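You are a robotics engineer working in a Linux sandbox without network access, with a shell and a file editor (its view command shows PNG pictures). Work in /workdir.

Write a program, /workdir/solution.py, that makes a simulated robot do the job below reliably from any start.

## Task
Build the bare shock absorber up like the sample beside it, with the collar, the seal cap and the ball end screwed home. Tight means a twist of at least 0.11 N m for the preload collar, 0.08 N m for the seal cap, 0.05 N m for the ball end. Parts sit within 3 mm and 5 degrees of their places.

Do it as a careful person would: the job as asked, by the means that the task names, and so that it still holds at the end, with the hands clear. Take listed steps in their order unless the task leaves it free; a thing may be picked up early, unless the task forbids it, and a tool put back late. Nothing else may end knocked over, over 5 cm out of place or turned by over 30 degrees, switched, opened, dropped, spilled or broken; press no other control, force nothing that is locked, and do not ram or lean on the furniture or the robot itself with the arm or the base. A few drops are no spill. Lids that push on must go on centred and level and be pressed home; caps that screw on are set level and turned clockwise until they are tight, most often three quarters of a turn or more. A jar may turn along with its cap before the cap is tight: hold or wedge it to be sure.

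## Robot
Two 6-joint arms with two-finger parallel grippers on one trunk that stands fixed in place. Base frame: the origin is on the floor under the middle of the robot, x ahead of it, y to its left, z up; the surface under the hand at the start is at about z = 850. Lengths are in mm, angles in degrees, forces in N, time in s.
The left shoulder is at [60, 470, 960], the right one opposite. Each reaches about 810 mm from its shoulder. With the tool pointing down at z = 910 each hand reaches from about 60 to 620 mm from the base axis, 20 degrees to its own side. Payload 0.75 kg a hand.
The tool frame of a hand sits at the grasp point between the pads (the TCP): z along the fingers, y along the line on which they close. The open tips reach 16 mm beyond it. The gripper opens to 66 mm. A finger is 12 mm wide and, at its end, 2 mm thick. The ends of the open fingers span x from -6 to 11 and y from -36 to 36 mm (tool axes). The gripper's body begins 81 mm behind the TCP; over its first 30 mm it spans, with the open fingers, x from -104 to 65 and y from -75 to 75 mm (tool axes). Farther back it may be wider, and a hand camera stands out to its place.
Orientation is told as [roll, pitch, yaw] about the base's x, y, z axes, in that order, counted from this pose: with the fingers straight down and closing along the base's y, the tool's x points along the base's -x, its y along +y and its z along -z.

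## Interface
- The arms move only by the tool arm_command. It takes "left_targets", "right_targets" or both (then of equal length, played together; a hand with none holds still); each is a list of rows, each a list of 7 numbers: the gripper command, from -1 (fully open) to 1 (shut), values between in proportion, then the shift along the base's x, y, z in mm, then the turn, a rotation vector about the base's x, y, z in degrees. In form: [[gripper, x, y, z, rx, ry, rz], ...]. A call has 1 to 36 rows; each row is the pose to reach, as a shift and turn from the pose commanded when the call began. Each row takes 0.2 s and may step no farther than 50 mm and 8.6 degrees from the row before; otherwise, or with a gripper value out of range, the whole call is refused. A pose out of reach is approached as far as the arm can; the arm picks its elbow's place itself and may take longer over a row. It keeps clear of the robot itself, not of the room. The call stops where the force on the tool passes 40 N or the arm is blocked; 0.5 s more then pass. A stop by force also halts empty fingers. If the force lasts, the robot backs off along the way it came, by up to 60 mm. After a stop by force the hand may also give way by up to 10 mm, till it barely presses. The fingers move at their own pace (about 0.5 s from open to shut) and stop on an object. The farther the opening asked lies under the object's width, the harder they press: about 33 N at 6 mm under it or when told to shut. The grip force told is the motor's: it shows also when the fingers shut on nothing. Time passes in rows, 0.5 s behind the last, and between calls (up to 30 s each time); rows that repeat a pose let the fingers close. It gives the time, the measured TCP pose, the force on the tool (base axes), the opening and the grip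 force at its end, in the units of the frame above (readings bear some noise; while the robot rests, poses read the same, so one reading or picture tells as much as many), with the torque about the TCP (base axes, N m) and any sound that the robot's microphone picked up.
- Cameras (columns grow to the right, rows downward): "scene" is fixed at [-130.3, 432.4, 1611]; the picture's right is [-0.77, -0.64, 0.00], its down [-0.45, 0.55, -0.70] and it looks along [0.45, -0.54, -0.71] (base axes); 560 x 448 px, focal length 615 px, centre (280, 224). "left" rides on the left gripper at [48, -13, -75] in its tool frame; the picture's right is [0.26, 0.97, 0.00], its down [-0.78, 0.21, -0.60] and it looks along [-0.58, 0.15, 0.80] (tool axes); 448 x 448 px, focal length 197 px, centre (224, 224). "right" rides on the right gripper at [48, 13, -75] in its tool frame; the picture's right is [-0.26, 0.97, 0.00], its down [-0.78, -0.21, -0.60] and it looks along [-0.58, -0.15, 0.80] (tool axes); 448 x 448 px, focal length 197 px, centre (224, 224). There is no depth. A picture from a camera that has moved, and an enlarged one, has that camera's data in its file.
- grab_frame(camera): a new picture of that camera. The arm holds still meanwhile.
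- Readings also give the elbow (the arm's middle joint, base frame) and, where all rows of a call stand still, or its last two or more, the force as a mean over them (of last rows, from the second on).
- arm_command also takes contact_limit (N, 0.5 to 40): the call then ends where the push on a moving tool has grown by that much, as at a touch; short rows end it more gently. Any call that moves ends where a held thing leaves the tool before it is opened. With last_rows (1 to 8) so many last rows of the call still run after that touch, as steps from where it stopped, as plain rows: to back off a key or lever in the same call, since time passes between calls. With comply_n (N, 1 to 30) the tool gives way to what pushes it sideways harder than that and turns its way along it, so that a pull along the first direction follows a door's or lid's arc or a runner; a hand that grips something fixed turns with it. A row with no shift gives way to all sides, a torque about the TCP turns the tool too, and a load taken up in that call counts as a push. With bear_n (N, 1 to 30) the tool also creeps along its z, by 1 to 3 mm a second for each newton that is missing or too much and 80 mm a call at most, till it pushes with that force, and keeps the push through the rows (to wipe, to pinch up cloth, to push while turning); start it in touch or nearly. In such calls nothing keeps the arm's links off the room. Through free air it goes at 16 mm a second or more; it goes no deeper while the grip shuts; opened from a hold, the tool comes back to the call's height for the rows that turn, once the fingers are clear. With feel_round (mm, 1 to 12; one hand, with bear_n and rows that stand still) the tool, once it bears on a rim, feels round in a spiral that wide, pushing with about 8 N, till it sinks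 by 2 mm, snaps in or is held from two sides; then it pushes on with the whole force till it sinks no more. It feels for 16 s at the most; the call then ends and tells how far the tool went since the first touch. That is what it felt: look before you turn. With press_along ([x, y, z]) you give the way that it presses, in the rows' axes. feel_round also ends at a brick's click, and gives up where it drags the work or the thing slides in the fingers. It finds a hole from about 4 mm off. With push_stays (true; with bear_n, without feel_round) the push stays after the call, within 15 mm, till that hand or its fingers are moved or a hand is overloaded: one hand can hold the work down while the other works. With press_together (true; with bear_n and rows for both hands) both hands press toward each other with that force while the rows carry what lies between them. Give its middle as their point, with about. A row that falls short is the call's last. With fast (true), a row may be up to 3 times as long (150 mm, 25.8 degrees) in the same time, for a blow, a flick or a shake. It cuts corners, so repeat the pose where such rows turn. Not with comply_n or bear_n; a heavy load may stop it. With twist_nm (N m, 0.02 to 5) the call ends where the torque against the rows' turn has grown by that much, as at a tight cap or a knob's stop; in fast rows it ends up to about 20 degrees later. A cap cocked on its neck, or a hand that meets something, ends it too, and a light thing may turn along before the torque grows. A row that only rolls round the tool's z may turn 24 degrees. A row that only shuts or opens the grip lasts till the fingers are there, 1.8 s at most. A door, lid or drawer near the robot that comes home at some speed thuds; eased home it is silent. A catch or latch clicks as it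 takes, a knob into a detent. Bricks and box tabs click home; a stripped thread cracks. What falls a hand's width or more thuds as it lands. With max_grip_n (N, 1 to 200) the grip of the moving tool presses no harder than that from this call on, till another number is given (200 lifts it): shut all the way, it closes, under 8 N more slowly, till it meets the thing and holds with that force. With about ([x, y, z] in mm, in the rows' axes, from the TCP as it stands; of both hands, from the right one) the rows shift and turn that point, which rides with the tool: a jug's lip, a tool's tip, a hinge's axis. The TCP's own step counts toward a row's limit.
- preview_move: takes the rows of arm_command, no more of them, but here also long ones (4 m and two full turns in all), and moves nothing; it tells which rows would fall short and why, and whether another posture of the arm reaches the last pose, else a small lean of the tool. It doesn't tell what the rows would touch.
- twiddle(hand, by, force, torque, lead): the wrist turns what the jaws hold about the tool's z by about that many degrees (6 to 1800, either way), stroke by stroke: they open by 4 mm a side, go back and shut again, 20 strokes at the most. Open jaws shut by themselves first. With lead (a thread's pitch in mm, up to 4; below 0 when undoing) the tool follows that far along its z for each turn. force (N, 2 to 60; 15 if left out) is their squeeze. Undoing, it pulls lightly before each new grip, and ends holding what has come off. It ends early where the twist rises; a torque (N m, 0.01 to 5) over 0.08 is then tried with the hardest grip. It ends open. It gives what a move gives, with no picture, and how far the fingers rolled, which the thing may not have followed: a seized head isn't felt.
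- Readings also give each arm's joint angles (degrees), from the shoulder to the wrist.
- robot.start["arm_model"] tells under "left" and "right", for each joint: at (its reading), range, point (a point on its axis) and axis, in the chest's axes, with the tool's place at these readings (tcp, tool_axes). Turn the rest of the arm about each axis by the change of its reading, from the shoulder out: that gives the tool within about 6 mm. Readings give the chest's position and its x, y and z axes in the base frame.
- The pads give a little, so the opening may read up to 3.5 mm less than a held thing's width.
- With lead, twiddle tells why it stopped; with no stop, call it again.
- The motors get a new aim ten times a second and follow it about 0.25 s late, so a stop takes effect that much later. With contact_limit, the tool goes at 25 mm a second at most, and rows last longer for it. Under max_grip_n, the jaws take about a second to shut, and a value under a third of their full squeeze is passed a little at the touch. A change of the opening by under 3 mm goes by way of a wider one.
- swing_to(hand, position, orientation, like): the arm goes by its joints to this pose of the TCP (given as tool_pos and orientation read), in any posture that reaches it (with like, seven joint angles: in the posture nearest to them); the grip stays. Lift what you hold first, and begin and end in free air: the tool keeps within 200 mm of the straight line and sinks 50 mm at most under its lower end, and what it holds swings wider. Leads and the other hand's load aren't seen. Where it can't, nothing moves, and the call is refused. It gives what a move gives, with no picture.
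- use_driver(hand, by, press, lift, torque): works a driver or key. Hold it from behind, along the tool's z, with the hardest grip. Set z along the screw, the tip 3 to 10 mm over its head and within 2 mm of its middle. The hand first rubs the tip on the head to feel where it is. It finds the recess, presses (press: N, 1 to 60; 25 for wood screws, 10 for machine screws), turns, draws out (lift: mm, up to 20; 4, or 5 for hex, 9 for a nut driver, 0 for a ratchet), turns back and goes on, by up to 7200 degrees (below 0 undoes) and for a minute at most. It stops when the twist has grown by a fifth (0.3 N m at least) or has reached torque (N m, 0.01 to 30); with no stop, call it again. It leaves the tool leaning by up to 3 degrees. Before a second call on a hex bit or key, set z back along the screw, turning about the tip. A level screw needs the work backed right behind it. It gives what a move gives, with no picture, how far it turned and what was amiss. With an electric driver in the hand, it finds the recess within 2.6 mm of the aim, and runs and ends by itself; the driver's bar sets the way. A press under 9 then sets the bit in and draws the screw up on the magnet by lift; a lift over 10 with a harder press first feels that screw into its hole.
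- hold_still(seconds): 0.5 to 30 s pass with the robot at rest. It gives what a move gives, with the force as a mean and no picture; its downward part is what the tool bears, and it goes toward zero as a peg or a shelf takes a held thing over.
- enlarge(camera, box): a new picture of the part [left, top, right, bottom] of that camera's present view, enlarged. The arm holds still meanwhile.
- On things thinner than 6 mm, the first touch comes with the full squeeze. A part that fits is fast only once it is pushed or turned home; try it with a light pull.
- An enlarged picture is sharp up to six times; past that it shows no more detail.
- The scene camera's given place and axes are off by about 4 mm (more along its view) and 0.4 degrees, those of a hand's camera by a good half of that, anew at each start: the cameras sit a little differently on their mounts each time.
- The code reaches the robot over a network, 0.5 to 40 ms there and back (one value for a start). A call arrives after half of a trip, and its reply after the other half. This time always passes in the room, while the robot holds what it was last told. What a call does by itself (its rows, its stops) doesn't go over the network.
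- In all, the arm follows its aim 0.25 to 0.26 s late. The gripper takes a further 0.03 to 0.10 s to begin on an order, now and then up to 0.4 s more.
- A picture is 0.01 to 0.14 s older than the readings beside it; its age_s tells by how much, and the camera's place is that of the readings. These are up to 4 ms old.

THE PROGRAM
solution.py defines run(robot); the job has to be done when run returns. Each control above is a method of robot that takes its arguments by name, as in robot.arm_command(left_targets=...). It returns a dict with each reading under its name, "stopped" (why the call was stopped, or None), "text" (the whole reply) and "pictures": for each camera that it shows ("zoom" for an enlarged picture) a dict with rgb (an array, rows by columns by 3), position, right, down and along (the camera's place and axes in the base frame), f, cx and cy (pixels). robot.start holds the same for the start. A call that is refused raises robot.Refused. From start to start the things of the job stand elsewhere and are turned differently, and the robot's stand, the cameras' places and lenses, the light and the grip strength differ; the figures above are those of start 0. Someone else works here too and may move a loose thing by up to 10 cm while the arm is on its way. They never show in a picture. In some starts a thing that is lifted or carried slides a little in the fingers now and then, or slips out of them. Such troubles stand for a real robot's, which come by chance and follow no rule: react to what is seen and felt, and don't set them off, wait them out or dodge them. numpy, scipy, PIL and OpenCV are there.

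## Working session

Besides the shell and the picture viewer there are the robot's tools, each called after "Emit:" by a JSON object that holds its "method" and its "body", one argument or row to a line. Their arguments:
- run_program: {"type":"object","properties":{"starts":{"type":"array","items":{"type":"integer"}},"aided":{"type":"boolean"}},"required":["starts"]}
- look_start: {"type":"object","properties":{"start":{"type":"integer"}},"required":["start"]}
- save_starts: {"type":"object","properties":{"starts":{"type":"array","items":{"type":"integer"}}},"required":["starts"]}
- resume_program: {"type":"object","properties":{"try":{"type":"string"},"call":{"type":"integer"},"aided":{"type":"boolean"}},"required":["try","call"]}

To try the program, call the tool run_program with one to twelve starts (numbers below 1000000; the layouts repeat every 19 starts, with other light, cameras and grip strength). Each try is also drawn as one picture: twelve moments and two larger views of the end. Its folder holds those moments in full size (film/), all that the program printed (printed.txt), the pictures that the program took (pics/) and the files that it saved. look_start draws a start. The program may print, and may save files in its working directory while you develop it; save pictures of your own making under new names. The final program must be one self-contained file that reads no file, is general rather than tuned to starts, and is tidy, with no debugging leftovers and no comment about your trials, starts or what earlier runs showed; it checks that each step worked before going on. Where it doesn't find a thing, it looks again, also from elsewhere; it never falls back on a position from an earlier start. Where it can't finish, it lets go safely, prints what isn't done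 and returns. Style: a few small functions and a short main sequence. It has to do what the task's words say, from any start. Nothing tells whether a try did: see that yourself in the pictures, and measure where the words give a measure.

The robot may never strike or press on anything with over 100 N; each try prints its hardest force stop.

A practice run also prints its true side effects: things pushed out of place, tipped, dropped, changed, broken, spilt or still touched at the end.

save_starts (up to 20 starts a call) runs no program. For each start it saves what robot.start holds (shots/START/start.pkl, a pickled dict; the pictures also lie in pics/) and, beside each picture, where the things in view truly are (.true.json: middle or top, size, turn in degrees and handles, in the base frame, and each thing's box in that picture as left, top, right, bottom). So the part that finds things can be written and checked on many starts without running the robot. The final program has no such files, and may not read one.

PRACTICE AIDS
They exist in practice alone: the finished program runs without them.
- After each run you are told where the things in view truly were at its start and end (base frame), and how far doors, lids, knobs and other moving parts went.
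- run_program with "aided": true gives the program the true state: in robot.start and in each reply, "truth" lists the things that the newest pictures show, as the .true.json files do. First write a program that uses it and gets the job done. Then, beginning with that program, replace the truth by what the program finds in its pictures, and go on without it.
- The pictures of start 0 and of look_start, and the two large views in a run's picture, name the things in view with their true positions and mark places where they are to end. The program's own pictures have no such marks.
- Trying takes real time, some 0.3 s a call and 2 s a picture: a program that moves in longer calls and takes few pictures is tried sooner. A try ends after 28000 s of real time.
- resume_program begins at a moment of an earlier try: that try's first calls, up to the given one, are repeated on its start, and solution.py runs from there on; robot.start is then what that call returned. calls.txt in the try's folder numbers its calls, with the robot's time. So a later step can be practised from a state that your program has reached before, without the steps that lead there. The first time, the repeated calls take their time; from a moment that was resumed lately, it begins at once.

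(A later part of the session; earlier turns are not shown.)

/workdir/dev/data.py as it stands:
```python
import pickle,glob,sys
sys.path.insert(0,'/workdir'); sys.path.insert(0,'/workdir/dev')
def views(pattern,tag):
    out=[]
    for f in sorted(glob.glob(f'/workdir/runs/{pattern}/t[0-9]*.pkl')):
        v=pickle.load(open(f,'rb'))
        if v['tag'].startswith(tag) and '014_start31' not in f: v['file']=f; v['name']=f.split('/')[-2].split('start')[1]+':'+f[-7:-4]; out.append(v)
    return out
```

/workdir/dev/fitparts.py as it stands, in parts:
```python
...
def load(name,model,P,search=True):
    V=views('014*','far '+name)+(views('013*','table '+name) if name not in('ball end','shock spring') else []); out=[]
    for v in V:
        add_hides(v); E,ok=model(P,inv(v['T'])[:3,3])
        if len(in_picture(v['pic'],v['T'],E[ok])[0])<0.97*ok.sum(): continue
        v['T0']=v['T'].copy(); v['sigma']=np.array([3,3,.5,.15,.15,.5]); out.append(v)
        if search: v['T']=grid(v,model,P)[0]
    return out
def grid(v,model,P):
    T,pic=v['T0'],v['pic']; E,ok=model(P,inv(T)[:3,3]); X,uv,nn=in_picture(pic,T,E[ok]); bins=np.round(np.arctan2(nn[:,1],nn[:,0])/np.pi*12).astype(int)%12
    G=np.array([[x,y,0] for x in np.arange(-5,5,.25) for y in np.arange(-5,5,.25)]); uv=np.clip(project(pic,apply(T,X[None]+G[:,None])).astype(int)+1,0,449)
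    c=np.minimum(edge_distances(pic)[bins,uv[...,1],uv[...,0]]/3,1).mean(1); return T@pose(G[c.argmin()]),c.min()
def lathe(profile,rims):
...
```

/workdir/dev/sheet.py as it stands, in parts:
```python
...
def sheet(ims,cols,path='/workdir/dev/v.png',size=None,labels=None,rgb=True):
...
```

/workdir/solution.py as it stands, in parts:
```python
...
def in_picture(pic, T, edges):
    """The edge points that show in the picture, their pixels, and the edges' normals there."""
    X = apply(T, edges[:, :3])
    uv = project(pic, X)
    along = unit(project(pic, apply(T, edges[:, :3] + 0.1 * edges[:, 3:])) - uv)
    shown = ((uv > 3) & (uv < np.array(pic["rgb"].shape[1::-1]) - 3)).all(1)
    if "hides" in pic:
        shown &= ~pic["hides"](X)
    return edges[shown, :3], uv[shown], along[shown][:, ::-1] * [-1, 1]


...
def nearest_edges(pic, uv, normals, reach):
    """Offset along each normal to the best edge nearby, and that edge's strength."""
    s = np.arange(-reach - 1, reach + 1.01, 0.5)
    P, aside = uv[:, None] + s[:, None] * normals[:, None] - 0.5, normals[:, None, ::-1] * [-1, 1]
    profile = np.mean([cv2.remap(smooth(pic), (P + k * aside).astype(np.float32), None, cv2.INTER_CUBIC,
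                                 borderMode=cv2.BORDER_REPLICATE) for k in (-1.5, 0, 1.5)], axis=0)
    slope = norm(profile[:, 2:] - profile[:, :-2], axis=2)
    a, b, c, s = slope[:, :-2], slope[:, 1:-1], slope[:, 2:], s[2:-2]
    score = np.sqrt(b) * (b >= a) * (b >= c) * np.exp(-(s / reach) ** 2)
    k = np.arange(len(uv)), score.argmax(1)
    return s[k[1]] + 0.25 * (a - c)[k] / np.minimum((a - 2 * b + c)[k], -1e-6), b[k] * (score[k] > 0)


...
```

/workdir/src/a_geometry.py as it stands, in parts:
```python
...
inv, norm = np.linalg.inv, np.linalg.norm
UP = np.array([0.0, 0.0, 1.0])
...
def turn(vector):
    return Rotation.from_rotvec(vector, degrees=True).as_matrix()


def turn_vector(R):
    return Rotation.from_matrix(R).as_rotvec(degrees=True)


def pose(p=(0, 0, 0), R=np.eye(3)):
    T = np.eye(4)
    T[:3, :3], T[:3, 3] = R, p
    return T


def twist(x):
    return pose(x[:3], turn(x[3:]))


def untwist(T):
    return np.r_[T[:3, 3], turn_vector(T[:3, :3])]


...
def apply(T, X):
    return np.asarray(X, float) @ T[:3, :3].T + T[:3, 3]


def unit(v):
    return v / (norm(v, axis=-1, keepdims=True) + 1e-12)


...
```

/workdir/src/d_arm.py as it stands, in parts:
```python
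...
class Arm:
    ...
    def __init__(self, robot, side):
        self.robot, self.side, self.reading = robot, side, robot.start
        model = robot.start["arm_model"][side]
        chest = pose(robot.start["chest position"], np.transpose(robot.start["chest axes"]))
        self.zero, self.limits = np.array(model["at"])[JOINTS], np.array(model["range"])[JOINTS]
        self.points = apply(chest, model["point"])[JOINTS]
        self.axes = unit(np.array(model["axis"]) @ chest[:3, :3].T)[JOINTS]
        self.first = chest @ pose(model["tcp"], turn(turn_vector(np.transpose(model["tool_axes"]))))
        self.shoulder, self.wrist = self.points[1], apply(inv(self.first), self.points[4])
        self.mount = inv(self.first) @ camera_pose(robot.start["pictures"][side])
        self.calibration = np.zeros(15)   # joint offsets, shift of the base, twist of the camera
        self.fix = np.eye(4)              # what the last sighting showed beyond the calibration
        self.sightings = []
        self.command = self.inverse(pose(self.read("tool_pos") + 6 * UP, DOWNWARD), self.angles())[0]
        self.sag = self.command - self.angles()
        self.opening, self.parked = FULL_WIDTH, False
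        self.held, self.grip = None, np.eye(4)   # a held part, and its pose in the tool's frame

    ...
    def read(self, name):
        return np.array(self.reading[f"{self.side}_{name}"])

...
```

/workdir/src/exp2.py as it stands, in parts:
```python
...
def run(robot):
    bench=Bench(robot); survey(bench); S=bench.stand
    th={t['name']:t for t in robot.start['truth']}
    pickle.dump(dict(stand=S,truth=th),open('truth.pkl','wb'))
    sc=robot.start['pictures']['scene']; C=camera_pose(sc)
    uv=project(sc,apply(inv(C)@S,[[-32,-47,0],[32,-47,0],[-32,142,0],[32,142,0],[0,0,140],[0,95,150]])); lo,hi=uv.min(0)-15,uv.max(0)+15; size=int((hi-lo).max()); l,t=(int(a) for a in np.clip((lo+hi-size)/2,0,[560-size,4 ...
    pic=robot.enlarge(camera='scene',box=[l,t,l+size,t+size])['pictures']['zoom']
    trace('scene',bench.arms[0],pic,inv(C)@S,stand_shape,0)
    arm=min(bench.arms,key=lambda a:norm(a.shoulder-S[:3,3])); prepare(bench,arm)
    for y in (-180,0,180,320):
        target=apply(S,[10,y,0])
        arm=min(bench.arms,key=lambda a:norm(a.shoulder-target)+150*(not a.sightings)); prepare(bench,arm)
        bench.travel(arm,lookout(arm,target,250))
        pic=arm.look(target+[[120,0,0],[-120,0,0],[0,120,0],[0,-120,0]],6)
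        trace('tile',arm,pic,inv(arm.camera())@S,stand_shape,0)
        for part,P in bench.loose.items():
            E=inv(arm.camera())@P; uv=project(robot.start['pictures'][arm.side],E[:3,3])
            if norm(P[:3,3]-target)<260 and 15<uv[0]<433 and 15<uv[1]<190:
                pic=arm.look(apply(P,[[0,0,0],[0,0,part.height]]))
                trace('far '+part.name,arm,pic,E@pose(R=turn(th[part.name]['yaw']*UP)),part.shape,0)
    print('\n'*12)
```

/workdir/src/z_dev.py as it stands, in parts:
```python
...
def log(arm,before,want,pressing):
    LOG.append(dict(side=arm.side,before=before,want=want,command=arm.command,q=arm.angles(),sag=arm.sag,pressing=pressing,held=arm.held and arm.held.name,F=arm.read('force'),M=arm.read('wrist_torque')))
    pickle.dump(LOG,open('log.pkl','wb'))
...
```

View /workdir/dev/v.png

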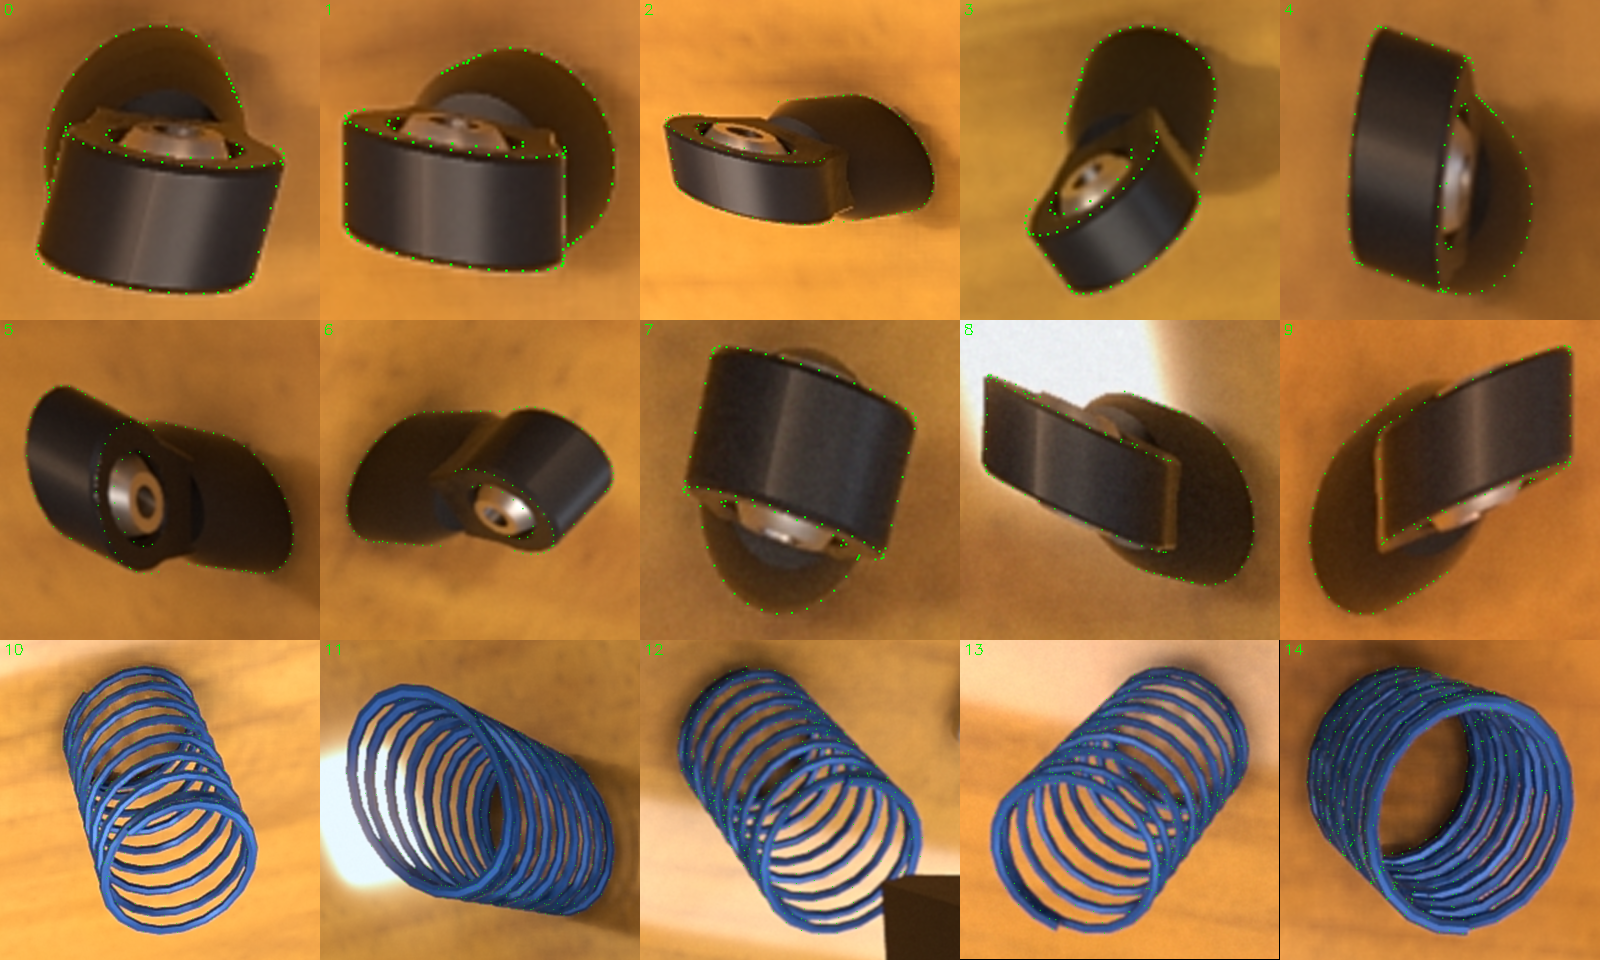

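```bash
cd /workdir && cp -r src src_v1 && cat > src/b_shapes.py <<'E'
# ---------------------------------------------------------------- shapes
# A shape is a function from the eye's place to the edges seen from there,
# as rows of [point, tangent]. A profile is an outline as (radius, height).

def line(a, b, n):
    a, b = np.array(a, float), np.array(b, float)
    return np.hstack([a + (b - a) * np.linspace(0.06, 0.94, n)[:, None], np.tile(unit(b - a), (n, 1))])


def circle(r, z, n, x=0.0, y=0.0):
    c, s = np.cos(np.arange(n) * 2 * np.pi / n), np.sin(np.arange(n) * 2 * np.pi / n)
    return np.c_[x + r * c, y + r * s, np.full(n, z), -s, c, np.zeros(n)]


def flanks(low, high, n, eye, y=0.0):
    """The two outlines of an upright cone between two rims."""
    (r0, z0), (r1, z1), way = low, high, eye[:2] - [0, y]
    half = np.arccos(np.clip((r0 + (r1 - r0) * (eye[2] - z0) / (z1 - z0)) / norm(way), -1, 1))
    sides = [np.array([np.cos(a), np.sin(a)]) for a in np.arctan2(way[1], way[0]) + np.array([half, -half])]
    return np.vstack([line([*(r0 * u + [0, y]), z0], [*(r1 * u + [0, y]), z1], n) for u in sides])


def placed(shape, T):
    """The shape, moved to the pose T."""
    def moved(eye):
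        edges = shape(apply(inv(T), eye))
        return np.c_[apply(T, edges[:, :3]), edges[:, 3:] @ T[:3, :3].T]
    return moved


def in_column(X, profile, y=0.0):
    r, z = np.transpose(profile)
    return np.hypot(X[..., 0], X[..., 1] - y) + 0.12 < np.interp(X[..., 2], z, r, 0, 0)


def unhidden(edges, eye, solid):
    steps = np.r_[0.6:24:0.6, 24:170:2.0][:, None]
    return edges[~solid(edges[:, None, :3] + unit(eye - edges[:, :3])[:, None] * steps).any(1)]


TIPS = 18.1   # how far the fingertips reach along the tool's z


def finger_edges(width):
    edges = []
    for s in (-1, 1):
        y = s * width / 2
        edges += [line([8.15, y, TIPS], [-1.59, y, TIPS], 12), line([-1.59, y, TIPS], [-13.53, y + s * 3.33, -14], 20),
                  line([8.15, y + s * 2.06, TIPS], [12.65, y + s * 11.6, -4], 20)]
    return np.vstack(edges)


def in_fingers(X, width):
    x, out, back = X[..., 0], abs(X[..., 1]) - width / 2, TIPS + 0.5 - X[..., 2]
    return ((back > 0) & (out > -0.4) & (out < 2.6 + 0.5 * back)
            & (x > -2.2 - 0.33 * back) & (x < np.minimum(8.8 + 0.3 * back, 26)))


SAMPLE_Y, SHAFT_TOP, BODY_TOP = 95.5, 134.4, 80.1
BARE = [(12.45, 0), (12.45, 33), (10.23, 34), (10.23, 78.55), (9.06, BODY_TOP), (5.6, 80.2), (5.6, 87.14),
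        (2, 87.2), (2, 133), (1.2, SHAFT_TOP)]
SAMPLE = [(12.45, 0), (12.45, 34), (14.1, 34.1), (14.1, 50.6), (12.3, 50.7), (12.3, 117), (14.05, 117.03),
          (14.05, 124.2), (6, 124.3), (6, 138), (7.4, 145), (6, 152)]


class Stand:
    """The stand, with its origin on the table under the bare shock; the sample stands along y."""
    colour, spots = "red", circle(10, 122, 10, y=SAMPLE_Y)[:, :3]

    def __init__(self):
        self.mounted = []

    def solid(self, X):
        beside = abs(abs(X[..., 1] - SAMPLE_Y / 2) - SAMPLE_Y / 2)
        blocks = (X[..., 2] < 21.75) & (abs(X[..., 0]) < 17.4) & (beside < 21.4)
        parts = [in_column(X - part.seat * UP, part.profile) for part in self.mounted]
        return np.any([blocks, in_column(X, BARE), in_column(X, SAMPLE, SAMPLE_Y), *parts], axis=0)

    def shape(self, eye):
        edges = [line([-27, y, 4.8], [27, y, 4.8], 20) for y in (-44.77, 140.28)]
        for s in (-1, 1):
            edges.append(line([s * 29.72, -41, 4.8], [s * 29.72, 136, 4.8], 60))
            for y in (-38.23, 133.74):
                edges += [circle(3.4, 4.8, 12, s * 23.13, y), circle(1.19, 5.9, 6, s * 23.13, y)]
            for y in (0, SAMPLE_Y):
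                edges += [line([s * 17.59, y - 19, 21.75], [s * 17.59, y + 19, 21.75], 12),
                          line([-15, y + s * 21.62, 21.75], [15, y + s * 21.62, 21.75], 10)]
        edges += [flanks((12.45, 22), (12.45, 33), 4, eye, y) for y in (0, SAMPLE_Y)]
        edges += [circle(12.45, 32.93, 30), flanks((10.23, 48), (10.23, 78.5), 12, eye), circle(10.23, 78.55, 30),
                  circle(9.06, BODY_TOP, 30), circle(5.6, 87.14, 20), flanks((2.02, 88), (2.02, 124), 14, eye),
                  circle(1.22, SHAFT_TOP, 10), flanks((6, 124), (6, 134), 4, eye, SAMPLE_Y)]
        edges += [circle(14.06, z, 32, y=SAMPLE_Y) for z in (43.52, 117.03, 124.2)]
        return unhidden(np.vstack(edges), eye, self.solid)


@dataclass(frozen=True)
class Part:
    """A round part, with its origin in the middle of its underside."""
    name: str
    colour: str
    profile: tuple
    bore: float         # radius of its hole
    rims: tuple         # edges that show, as (radius, height)
    seat: float         # height of its underside on the finished shock
    hold: float         # height on it at which the pads take it
    tight: float = 0.0  # twist that it is screwed to, in N m
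    spins = (0,)        # turns about its axis in which it looks different

    @property
    def radius(self):
        return max(r for r, _ in self.profile)

    @property
    def height(self):
        return self.profile[-1][1]

    @property
    def spots(self):
        """Points within it, at which a picture shows its colour."""
        r = (self.bore + self.profile[-1][0]) / 2
        return np.vstack([circle(r, z, 8)[:, :3] for z in (0.5, self.height - 0.5)])

    def solid(self, X):
        return in_column(X, self.profile) & (np.hypot(X[..., 0], X[..., 1]) > self.bore + 0.1)

    def shape(self, eye):
        edges = [circle(r, z, int(14 + 3 * r)) for r, z in self.rims]
        edges += [flanks(a, b, 4, eye) for a, b in zip(self.profile, self.profile[1:]) if b[1] - a[1] > 3]
        return unhidden(np.vstack(edges), eye, self.solid)


class Spring(Part):
    spins = range(0, 360, 45)

    def wire(self, turns):
        z = np.interp(turns, [0, 0.9, 8.1, 9], [0.77, 2.47, 62.7, 64.4])
        return np.c_[11.68 * np.cos(2 * np.pi * turns), 11.68 * np.sin(2 * np.pi * turns), z]

    @property
    def spots(self):
        return self.wire(np.linspace(0, 9, 32))

    def shape(self, eye):
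        turns = np.linspace(0, 8.99, 220)
        X = self.wire(turns)
        along = unit(self.wire(turns + 0.002) - X)
        aside = 0.77 * unit(np.cross(along, eye - X))
        return np.vstack([np.c_[X + aside, along], np.c_[X - aside, along]])


class BallEnd(Part):
    spins = range(0, 180, 20)

    @property
    def spots(self):
        return np.vstack([circle(2.5, z, 4)[:, :3] for z in (3, 10, 25)])

    def solid(self, X):
        eye = (np.hypot(X[..., 0], X[..., 2] - 20.3) < 6.58) & (abs(X[..., 1]) < 3.08)
        return eye | in_column(X, self.profile[:2])

    def shape(self, eye):
        def disc(eye):
            return np.vstack([circle(6.7, -3.2, 36), circle(6.7, 3.2, 36), flanks((6.7, -3.2), (6.7, 3.2), 6, eye)])
        top = placed(disc, pose(20.3 * UP, turn([90, 0, 0])))(eye)
        edges = [circle(5.95, 0, 36), flanks(*self.profile[:2], 8, eye), top[top[:, 2] > 18]]
        return unhidden(np.vstack(edges), eye, self.solid)


def ring(outer, bore, height):
    return ((outer, 0), (outer, height)), bore, tuple((r, z) for r in (outer, bore) for z in (0, height))


COLLAR = Part("preload collar", "purple", *ring(14.36, 10.64, 8.9), 34.3, 5.3, 0.11)
SPACER = Part("spacer ring", "grey", *ring(14.05, 10.68, 7.3), 43.3, 5.0)
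CAP = Part("seal cap", "grey", ((9.6, 0), (9.6, 9), (8.54, 9.1), (8.54, 11.45)), 2.3,
           ((9.6, 0), (8.54, 11.45), (2.45, 11.45)), BODY_TOP, 5.5, 0.08)
BUMP = Part("bump stop", "green", ((6.9, 0), (7, 5.9), (5.03, 10.6)), 2.2,
            ((6.9, 0), (5.03, 10.6), (2.35, 10.6)), 91.5, 5.2)
SPRING = Spring("shock spring", "blue", ((12.45, 0), (12.45, 65.2)), 10.9, (), 50.8, 48.0)
CUP = Part("spring cup", "red", ((10.4, 0), (10.4, 4.8), (13.97, 4.87), (13.97, 12.2)), 2.3,
           ((13.97, 4.87), (13.97, 12.2), (2.44, 12.2)), 112.0, 7.0)
BALL = BallEnd("ball end", "black", ((5.95, 0), (5.95, 12), (6.7, 21), (4, 27)), 2.1, (), 124.2, 7.0, 0.05)
PARTS = (COLLAR, SPACER, CAP, BUMP, SPRING, CUP, BALL)


E
cat > src/c_vision.py <<'E'
# ---------------------------------------------------------------- finding shapes in pictures
# T is the pose of a shape in the camera's frame; a doubt is a twist in the shape's frame.

def camera_pose(pic):
    return pose(pic["position"], turn(turn_vector(np.c_[pic["right"], pic["down"], pic["along"]])))


def project(pic, X):
    return X[..., :2] / np.maximum(X[..., 2:], 1.0) * pic["f"] + [pic["cx"], pic["cy"]]


def pixels(pic, X):
    """Rows and columns of these points in a map that has a border of one pixel round the picture."""
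    uv = np.clip(project(pic, X) + 1, 0, np.array(pic["rgb"].shape[1::-1]) + 1).astype(int)
    return uv[..., 1], uv[..., 0]


def enlarged(robot, camera, X, margin):
    """A new picture that just shows the points X (camera frame)."""
    whole = robot.start["pictures"][camera]
    uv, full = project(whole, X), np.array(whole["rgb"].shape[1::-1])
    low, high = np.clip(uv.min(0) - margin, 0, full), np.clip(uv.max(0) + margin, 0, full)
    size = int(np.clip((high - low).max(), 75, full.min()))
    left, top = (int(a) for a in np.clip((low + high - size) / 2, 0, full - size))
    if size > 420:
        return robot.grab_frame(camera=camera)["pictures"][camera]
    return robot.enlarge(camera=camera, box=[left, top, left + size, top + size])["pictures"]["zoom"]


def smooth(pic):
    if "smooth" not in pic:
        pic["smooth"] = cv2.GaussianBlur(pic["rgb"].astype(np.float32), (0, 0), 0.8)
    return pic["smooth"]


def colour_map(pic, colour):
    if colour not in pic:
        r, g, b = np.log(smooth(pic) + 12).transpose(2, 0, 1)
        red, blue, light = r - g, b - g, r - np.percentile(r, 75)
        masks = {"purple": (red > 0.15) & (blue > 0.1), "red": (red > 0.55) & (blue > -0.4),
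                 "green": (red < -0.05) & (blue < 0.1), "blue": (red < 0.1) & (blue > 0.05) & (light < -0.3),
                 "grey": (abs(red) < 0.33) & (abs(blue + 0.1) < 0.27) & (light > -0.9), "black": light < -0.6}
        pic[colour] = np.pad(masks[colour], 1)
    return pic[colour]


def colour_share(pic, thing, T, shifts=np.zeros(3)):
    """The share of the thing's spots that have its colour, for each of these shifts (camera frame)."""
    return colour_map(pic, thing.colour)[pixels(pic, apply(T, thing.spots) + shifts[..., None, :])].mean(-1)


def in_picture(pic, T, edges):
    """The edge points that show in the picture, their pixels, and the edges' normals there."""
    X = apply(T, edges[:, :3])
    uv = project(pic, X)
    along = unit(project(pic, apply(T, edges[:, :3] + 0.1 * edges[:, 3:])) - uv)
    shown = ((uv > 3) & (uv < np.array(pic["rgb"].shape[1::-1]) - 3)).all(1)
    if "hides" in pic:
        shown &= ~pic["hides"](X)
    return edges[shown, :3], uv[shown], along[shown][:, ::-1] * [-1, 1]


def edge_cost(pic, X, normals, near):
    """From 0 to 1, how far the points X (camera frame) lie from edges that have these normals."""
    if "distances" not in pic:
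        gx, gy = cv2.Sobel(smooth(pic), -1, 1, 0), cv2.Sobel(smooth(pic), -1, 0, 1)
        edge = cv2.Canny(gx.astype(np.int16), gy.astype(np.int16), 30, 60, L2gradient=True) > 0
        angle = 0.5 * np.arctan2(2 * (gx * gy).sum(2), (gx * gx - gy * gy).sum(2))
        masks = [~edge | (abs(np.sin(angle - k * np.pi / 12)) > 0.3) for k in range(12)]
        maps = [cv2.distanceTransform(np.uint8(mask), cv2.DIST_L2, 3) for mask in masks]
        pic["distances"] = np.pad(maps, ((0, 0), (1, 1), (1, 1)), constant_values=99)
    bins = np.round(np.arctan2(normals[..., 1], normals[..., 0]) / np.pi * 12).astype(int) % 12
    return np.minimum(pic["distances"][(bins, *pixels(pic, X))] / near, 1).mean(-1)


def likely_poses(pic, camera, thing, rests, places, near):
    """The places at which the thing, lying in one of these ways, fits best: as (cost, pose), best first."""
    view, found = inv(camera), []
    for rest in rests:
        left = places[colour_share(pic, thing, view @ rest, places @ view[:3, :3].T) > 0.35]
        while len(left):   # a patch at a time, as the shape changes with the direction of view
            close = norm(left - left[0], axis=1) < 50
            patch, left = left[close], left[~close]
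            T = view @ pose(patch.mean(0)) @ rest
            edges = thing.shape(inv(T)[:3, 3])
            X, _, normals = (a[::max(1, len(a) // 60)] for a in in_picture(pic, T, edges))
            if len(X) > 20:
                shifts = (patch - patch.mean(0)) @ view[:3, :3].T
                costs = edge_cost(pic, apply(T, X) + shifts[:, None], normals, near)
                costs += 0.3 * (1 - np.minimum(colour_share(pic, thing, T, shifts) / 0.7, 1))
                found.append((costs.min(), pose(patch[costs.argmin()]) @ rest))
    return sorted(found, key=lambda item: item[0])


def search_pose(pic, shape, T, doubt):
    """Coarse search round T by evolving a crowd of guesses. Gives the cost and the pose."""
    X, _, normals = (a[::max(1, len(a) // 130)] for a in in_picture(pic, T, shape(inv(T)[:3, 3])))
    if len(X) < 10:
        return 1.0, T
    middle, rng = T @ pose(X.mean(0)), np.random.default_rng(0)
    guesses = rng.normal(size=(8000, 6)) * doubt
    for heat in 0.82 ** np.arange(14):
        moved = apply(middle, (X - X.mean(0)) @ turn(guesses[:, 3:]).transpose(0, 2, 1) + guesses[:, None, :3])
        near = max(2.0, 0.3 * max(doubt[:3]) * heat * pic["f"] / middle[2, 3])
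        cost = edge_cost(pic, moved, normals, near) + 0.003 * ((guesses / doubt) ** 2).sum(1)
        best = np.argsort(cost)[:60]
        a, b, c = guesses[rng.choice(best, (3, 1000))]
        noise = rng.normal(size=a.shape) * doubt * heat * [0.1, 0.1, 0.15, 0.2, 0.2, 0.2]
        guesses = np.vstack([guesses[best], a + 0.4 * (b - c) + noise])
    return cost.min(), middle @ twist(guesses[0]) @ pose(-X.mean(0))


def nearest_edges(pic, uv, normals, reach):
    """Offset along each normal to the best edge nearby, and that edge's strength."""
    s = np.arange(-reach - 1, reach + 1.01, 0.5)
    P, aside = uv[:, None] + s[:, None] * normals[:, None] - 0.5, normals[:, None, ::-1] * [-1, 1]
    profile = np.mean([cv2.remap(smooth(pic), (P + k * aside).astype(np.float32), None, cv2.INTER_CUBIC,
                                 borderMode=cv2.BORDER_REPLICATE) for k in (-1.5, 0, 1.5)], axis=0)
    slope = norm(profile[:, 2:] - profile[:, :-2], axis=2)
    a, b, c, s = slope[:, :-2], slope[:, 1:-1], slope[:, 2:], s[2:-2]
    score = np.sqrt(b) * (b >= a) * (b >= c) * np.exp(-(s / reach) ** 2)
    k = np.arange(len(uv)), score.argmax(1)
    return s[k[1]] + 0.25 * (a - c)[k] / np.minimum((a - 2 * b + c)[k], -1e-6), b[k] * (score[k] > 0)


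def fit_edges(pic, shape, T, expected, doubt):
    """Refines T. Gives the share of the edges that were found, the pose and its information matrix."""
    prior = np.diag(1 / np.square(doubt))
    for reach in (1.5, 1, 0.7, 0.5, 0.4, 0.35, 0.35):
        X, uv, normals = in_picture(pic, T, shape(inv(T)[:3, 3]))
        if len(X) < 10:
            return 0.0, T, prior
        C = apply(T, X)
        reach = max(1.8, reach * pic["f"] / np.median(C[:, 2]))
        offsets, strength = nearest_edges(pic, uv, normals, reach)
        slopes = (np.c_[normals, -(normals * C[:, :2]).sum(1) / C[:, 2]] * pic["f"] / C[:, 2:]) @ T[:3, :3]
        A, r = (a[strength > 3] / (0.3 * reach) for a in (np.c_[slopes, np.radians(np.cross(X, slopes))], offsets))
        x, pull = np.zeros(6), prior @ untwist(inv(T) @ expected)
        for _ in range(6):
            weighted = A.T * 0.3 / (1 + (r - A @ x) ** 2) ** 2
            x = np.linalg.solve(weighted @ A + prior, weighted @ r + pull)
        T = T @ twist(x)
    return (abs(r - A @ x) < 1.1).sum() / max(len(X), 25), T, weighted @ A


def locate(pic, shape, guesses, doubt):
    """The best fit near any of the guesses, as fit_edges gives it."""
    doubt = np.array(doubt, float)
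    coarse = sorted(((*search_pose(pic, shape, T, doubt), T) for T in guesses), key=lambda item: item[0])
    return max((fit_edges(pic, shape, T, guess, doubt) for _, T, guess in coarse[:3]), key=lambda fit: fit[0])


E
cat src/{a_geometry,b_shapes,c_vision}.py > dev/vis.py
cat > dev/test_find.py <<'E'
from data import *; from vis import *; import time,layouts
np.set_printoptions(precision=2,suppress=True,linewidth=200)
def add_hides(v):
    lens,width=v['lens'],v['width']
    def hides(X):
        rays=unit(X)[:,None]*np.minimum(np.arange(30,190,1.5),norm(X,axis=1)[:,None]-1)[...,None]
        return in_fingers(apply(lens,rays),width).any(1)
    v['pic']['hides']=hides
def spun(part): return [pose(R=turn(a*UP)) for a in part.spins]
if __name__=='__main__':
  true={p:[] for p in PARTS}; false={p:[] for p in PARTS}; t0=time.time()
  for v in views('014*','tile'):
    add_hides(v); tr=pickle.load(open(v['file'][:-8]+'truth.pkl','rb')); cam=v['tool']@v['lens']; pic=v['pic']
    ray=cam[:3,:3]@[(224-pic['cx'])/pic['f'],(224-pic['cy'])/pic['f'],1]; c=cam[:3,3]+ray*(850-cam[2,3])/ray[2]
    places=c+np.mgrid[-170:170:1.,-170:170:1.,0:1].reshape(3,-1).T
    for p in PARTS:
        P=np.array([*tr['truth'][p.name]['centre'][:2],850]); E=inv(cam)@pose(P); e=p.shape(inv(E)[:3,3]); shown=len(in_picture(pic,E,e)[0])/len(e)
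        f=likely_poses(pic,cam,p,spun(p),places,2.5)
        t=[c for c,Q in f if norm(Q[:3,3]-P)<5]; o=[(c,Q) for c,Q in f if norm(Q[:3,3]-P)>12]
        if shown>.9: true[p].append((round(float(t[0]),2) if t else 9,v['name']))
        if o: false[p].append((round(float(o[0][0]),2),v['name']))
  for p in PARTS: print(p.name,'\n  true',len(true[p]),sorted(true[p])[::-1][:4],'median',np.median([a for a,_ in true[p]]),'\n  false',sorted(false[p])[:5])
  print(time.time()-t0)
E
cd dev && python3 test_find.py
```

```text
preload collar 
  true 8 [(0.28, '25:005'), (0.27, '25:010'), (0.23, '35:009'), (0.21, '34:010')] median 0.2 
  false [(0.59, '25:005'), (0.67, '37:005'), (0.68, '34:018'), (0.82, '35:009'), (0.89, '34:010')]
spacer ring 
  true 11 [(9, '29:025'), (0.37, '34:010'), (0.33, '25:020'), (0.29, '34:018')] median 0.27 
  false [(0.37, '20:010'), (0.39, '37:010'), (0.46, '25:010'), (0.46, '34:010'), (0.47, '22:009')]
seal cap 
  true 11 [(0.4, '37:023'), (0.38, '22:016'), (0.36, '37:018'), (0.35, '29:025')] median 0.3 
  false [(0.42, '34:010'), (0.44, '25:010'), (0.46, '20:010'), (0.48, '37:010'), (0.49, '22:009')]
bump stop 
  true 8 [(0.28, '34:018'), (0.26, '29:009'), (0.22, '35:020'), (0.22, '25:010')] median 0.21000000000000002 
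  false [(0.8, '35:009'), (0.89, '22:005')]
shock spring 
  true 7 [(0.56, '37:005'), (0.52, '29:009'), (0.51, '34:018'), (0.48, '35:005')] median 0.48 
  false [(0.57, '20:010'), (0.62, '35:009'), (0.64, '37:018'), (0.65, '20:016'), (0.65, '22:016')]
spring cup 
  true 9 [(0.24, '25:020'), (0.22, '25:015'), (0.21, '22:016'), (0.2, '20:022')] median 0.19 
  false [(0.44, '37:005'), (0.49, '20:005'), (0.63, '25:010'), (0.64, '20:010'), (0.66, '34:005')]
ball end 
  true 10 [(0.51, '35:005'), (0.51, '20:005'), (0.5, '34:010'), (0.5, '25:010')] median 0.47 
  false [(0.42, '29:009'), (0.44, '35:009'), (0.52, '20:016'), (0.54, '34:018'), (0.55, '20:010')]
141.62960505485535
```

```bash
cd /workdir && python3 - <<'E'
import re
s=open('src/b_shapes.py').read()
s=s.replace('''def unhidden(edges, eye, solid):
    steps = np.r_[0.6:24:0.6, 24:170:2.0][:, None]
    return edges[~solid(edges[:, None, :3] + unit(eye - edges[:, :3])[:, None] * steps).any(1)]''','''def unhidden(edges, eye, solid, steps=np.r_[0.6:24:0.6, 24:170:2.0]):
    """The edges whose lines of sight are free of the solid at these distances towards the eye."""
    return edges[~solid(edges[:, None, :3] + unit(eye - edges[:, :3])[:, None] * steps[:, None]).any(1)]''')
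s=s.replace('''        edges = [circle(5.95, 0, 36), flanks(*self.profile[:2], 8, eye), top[top[:, 2] > 18]]
        return unhidden(np.vstack(edges), eye, self.solid)''','''        edges = [circle(5.95, 0, 48), flanks(*self.profile[:2], 10, eye), top[top[:, 2] > 18]]
        return unhidden(np.vstack(edges), eye, self.solid, np.r_[-28:28:0.5])   # it is black: only its outline shows''')
s=s.replace("circle(6.7, -3.2, 36), circle(6.7, 3.2, 36), flanks((6.7, -3.2), (6.7, 3.2), 6, eye)","circle(6.7, -3.2, 48), circle(6.7, 3.2, 48), flanks((6.7, -3.2), (6.7, 3.2), 8, eye)")
s=s.replace('''(b[1] - a[1] > 3]
        return unhidden(np.vstack(edges), eye, self.solid)''','')
s=s.replace('''if b[1] - a[1] > 3]
        return unhidden(np.vstack(edges), eye, self.solid)''','''if b[1] - a[1] > 3]
        return unhidden(np.vstack(edges), eye, self.solid, np.r_[0.6:30:0.6])''')
open('src/b_shapes.py','w').write(s)
E
cat src/{a_geometry,b_shapes,c_vision}.py > dev/vis.py; cd dev; python3 - <<'E'
from test_find import *; from sheet import sheet
V={v['name']:v for v in views('014*','tile')}; ims=[];lab=[]
for n in ('29:025','34:010','22:016','37:023','29:009','35:009'):
    pic=V[n]['pic']; im=np.zeros((450,450,3),np.uint8)
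    for c,col in dict(grey=(255,255,255),black=(90,90,90),purple=(255,0,255),red=(255,0,0),green=(0,255,0),blue=(0,80,255)).items(): im[colour_map(pic,c)]=col
    ims+=[pic['rgb'],im[1:-1,1:-1].copy()]; lab+=[n,'']
sheet(ims,4,size=(340,340),labels=lab)
E
```

```text
(no output)
```

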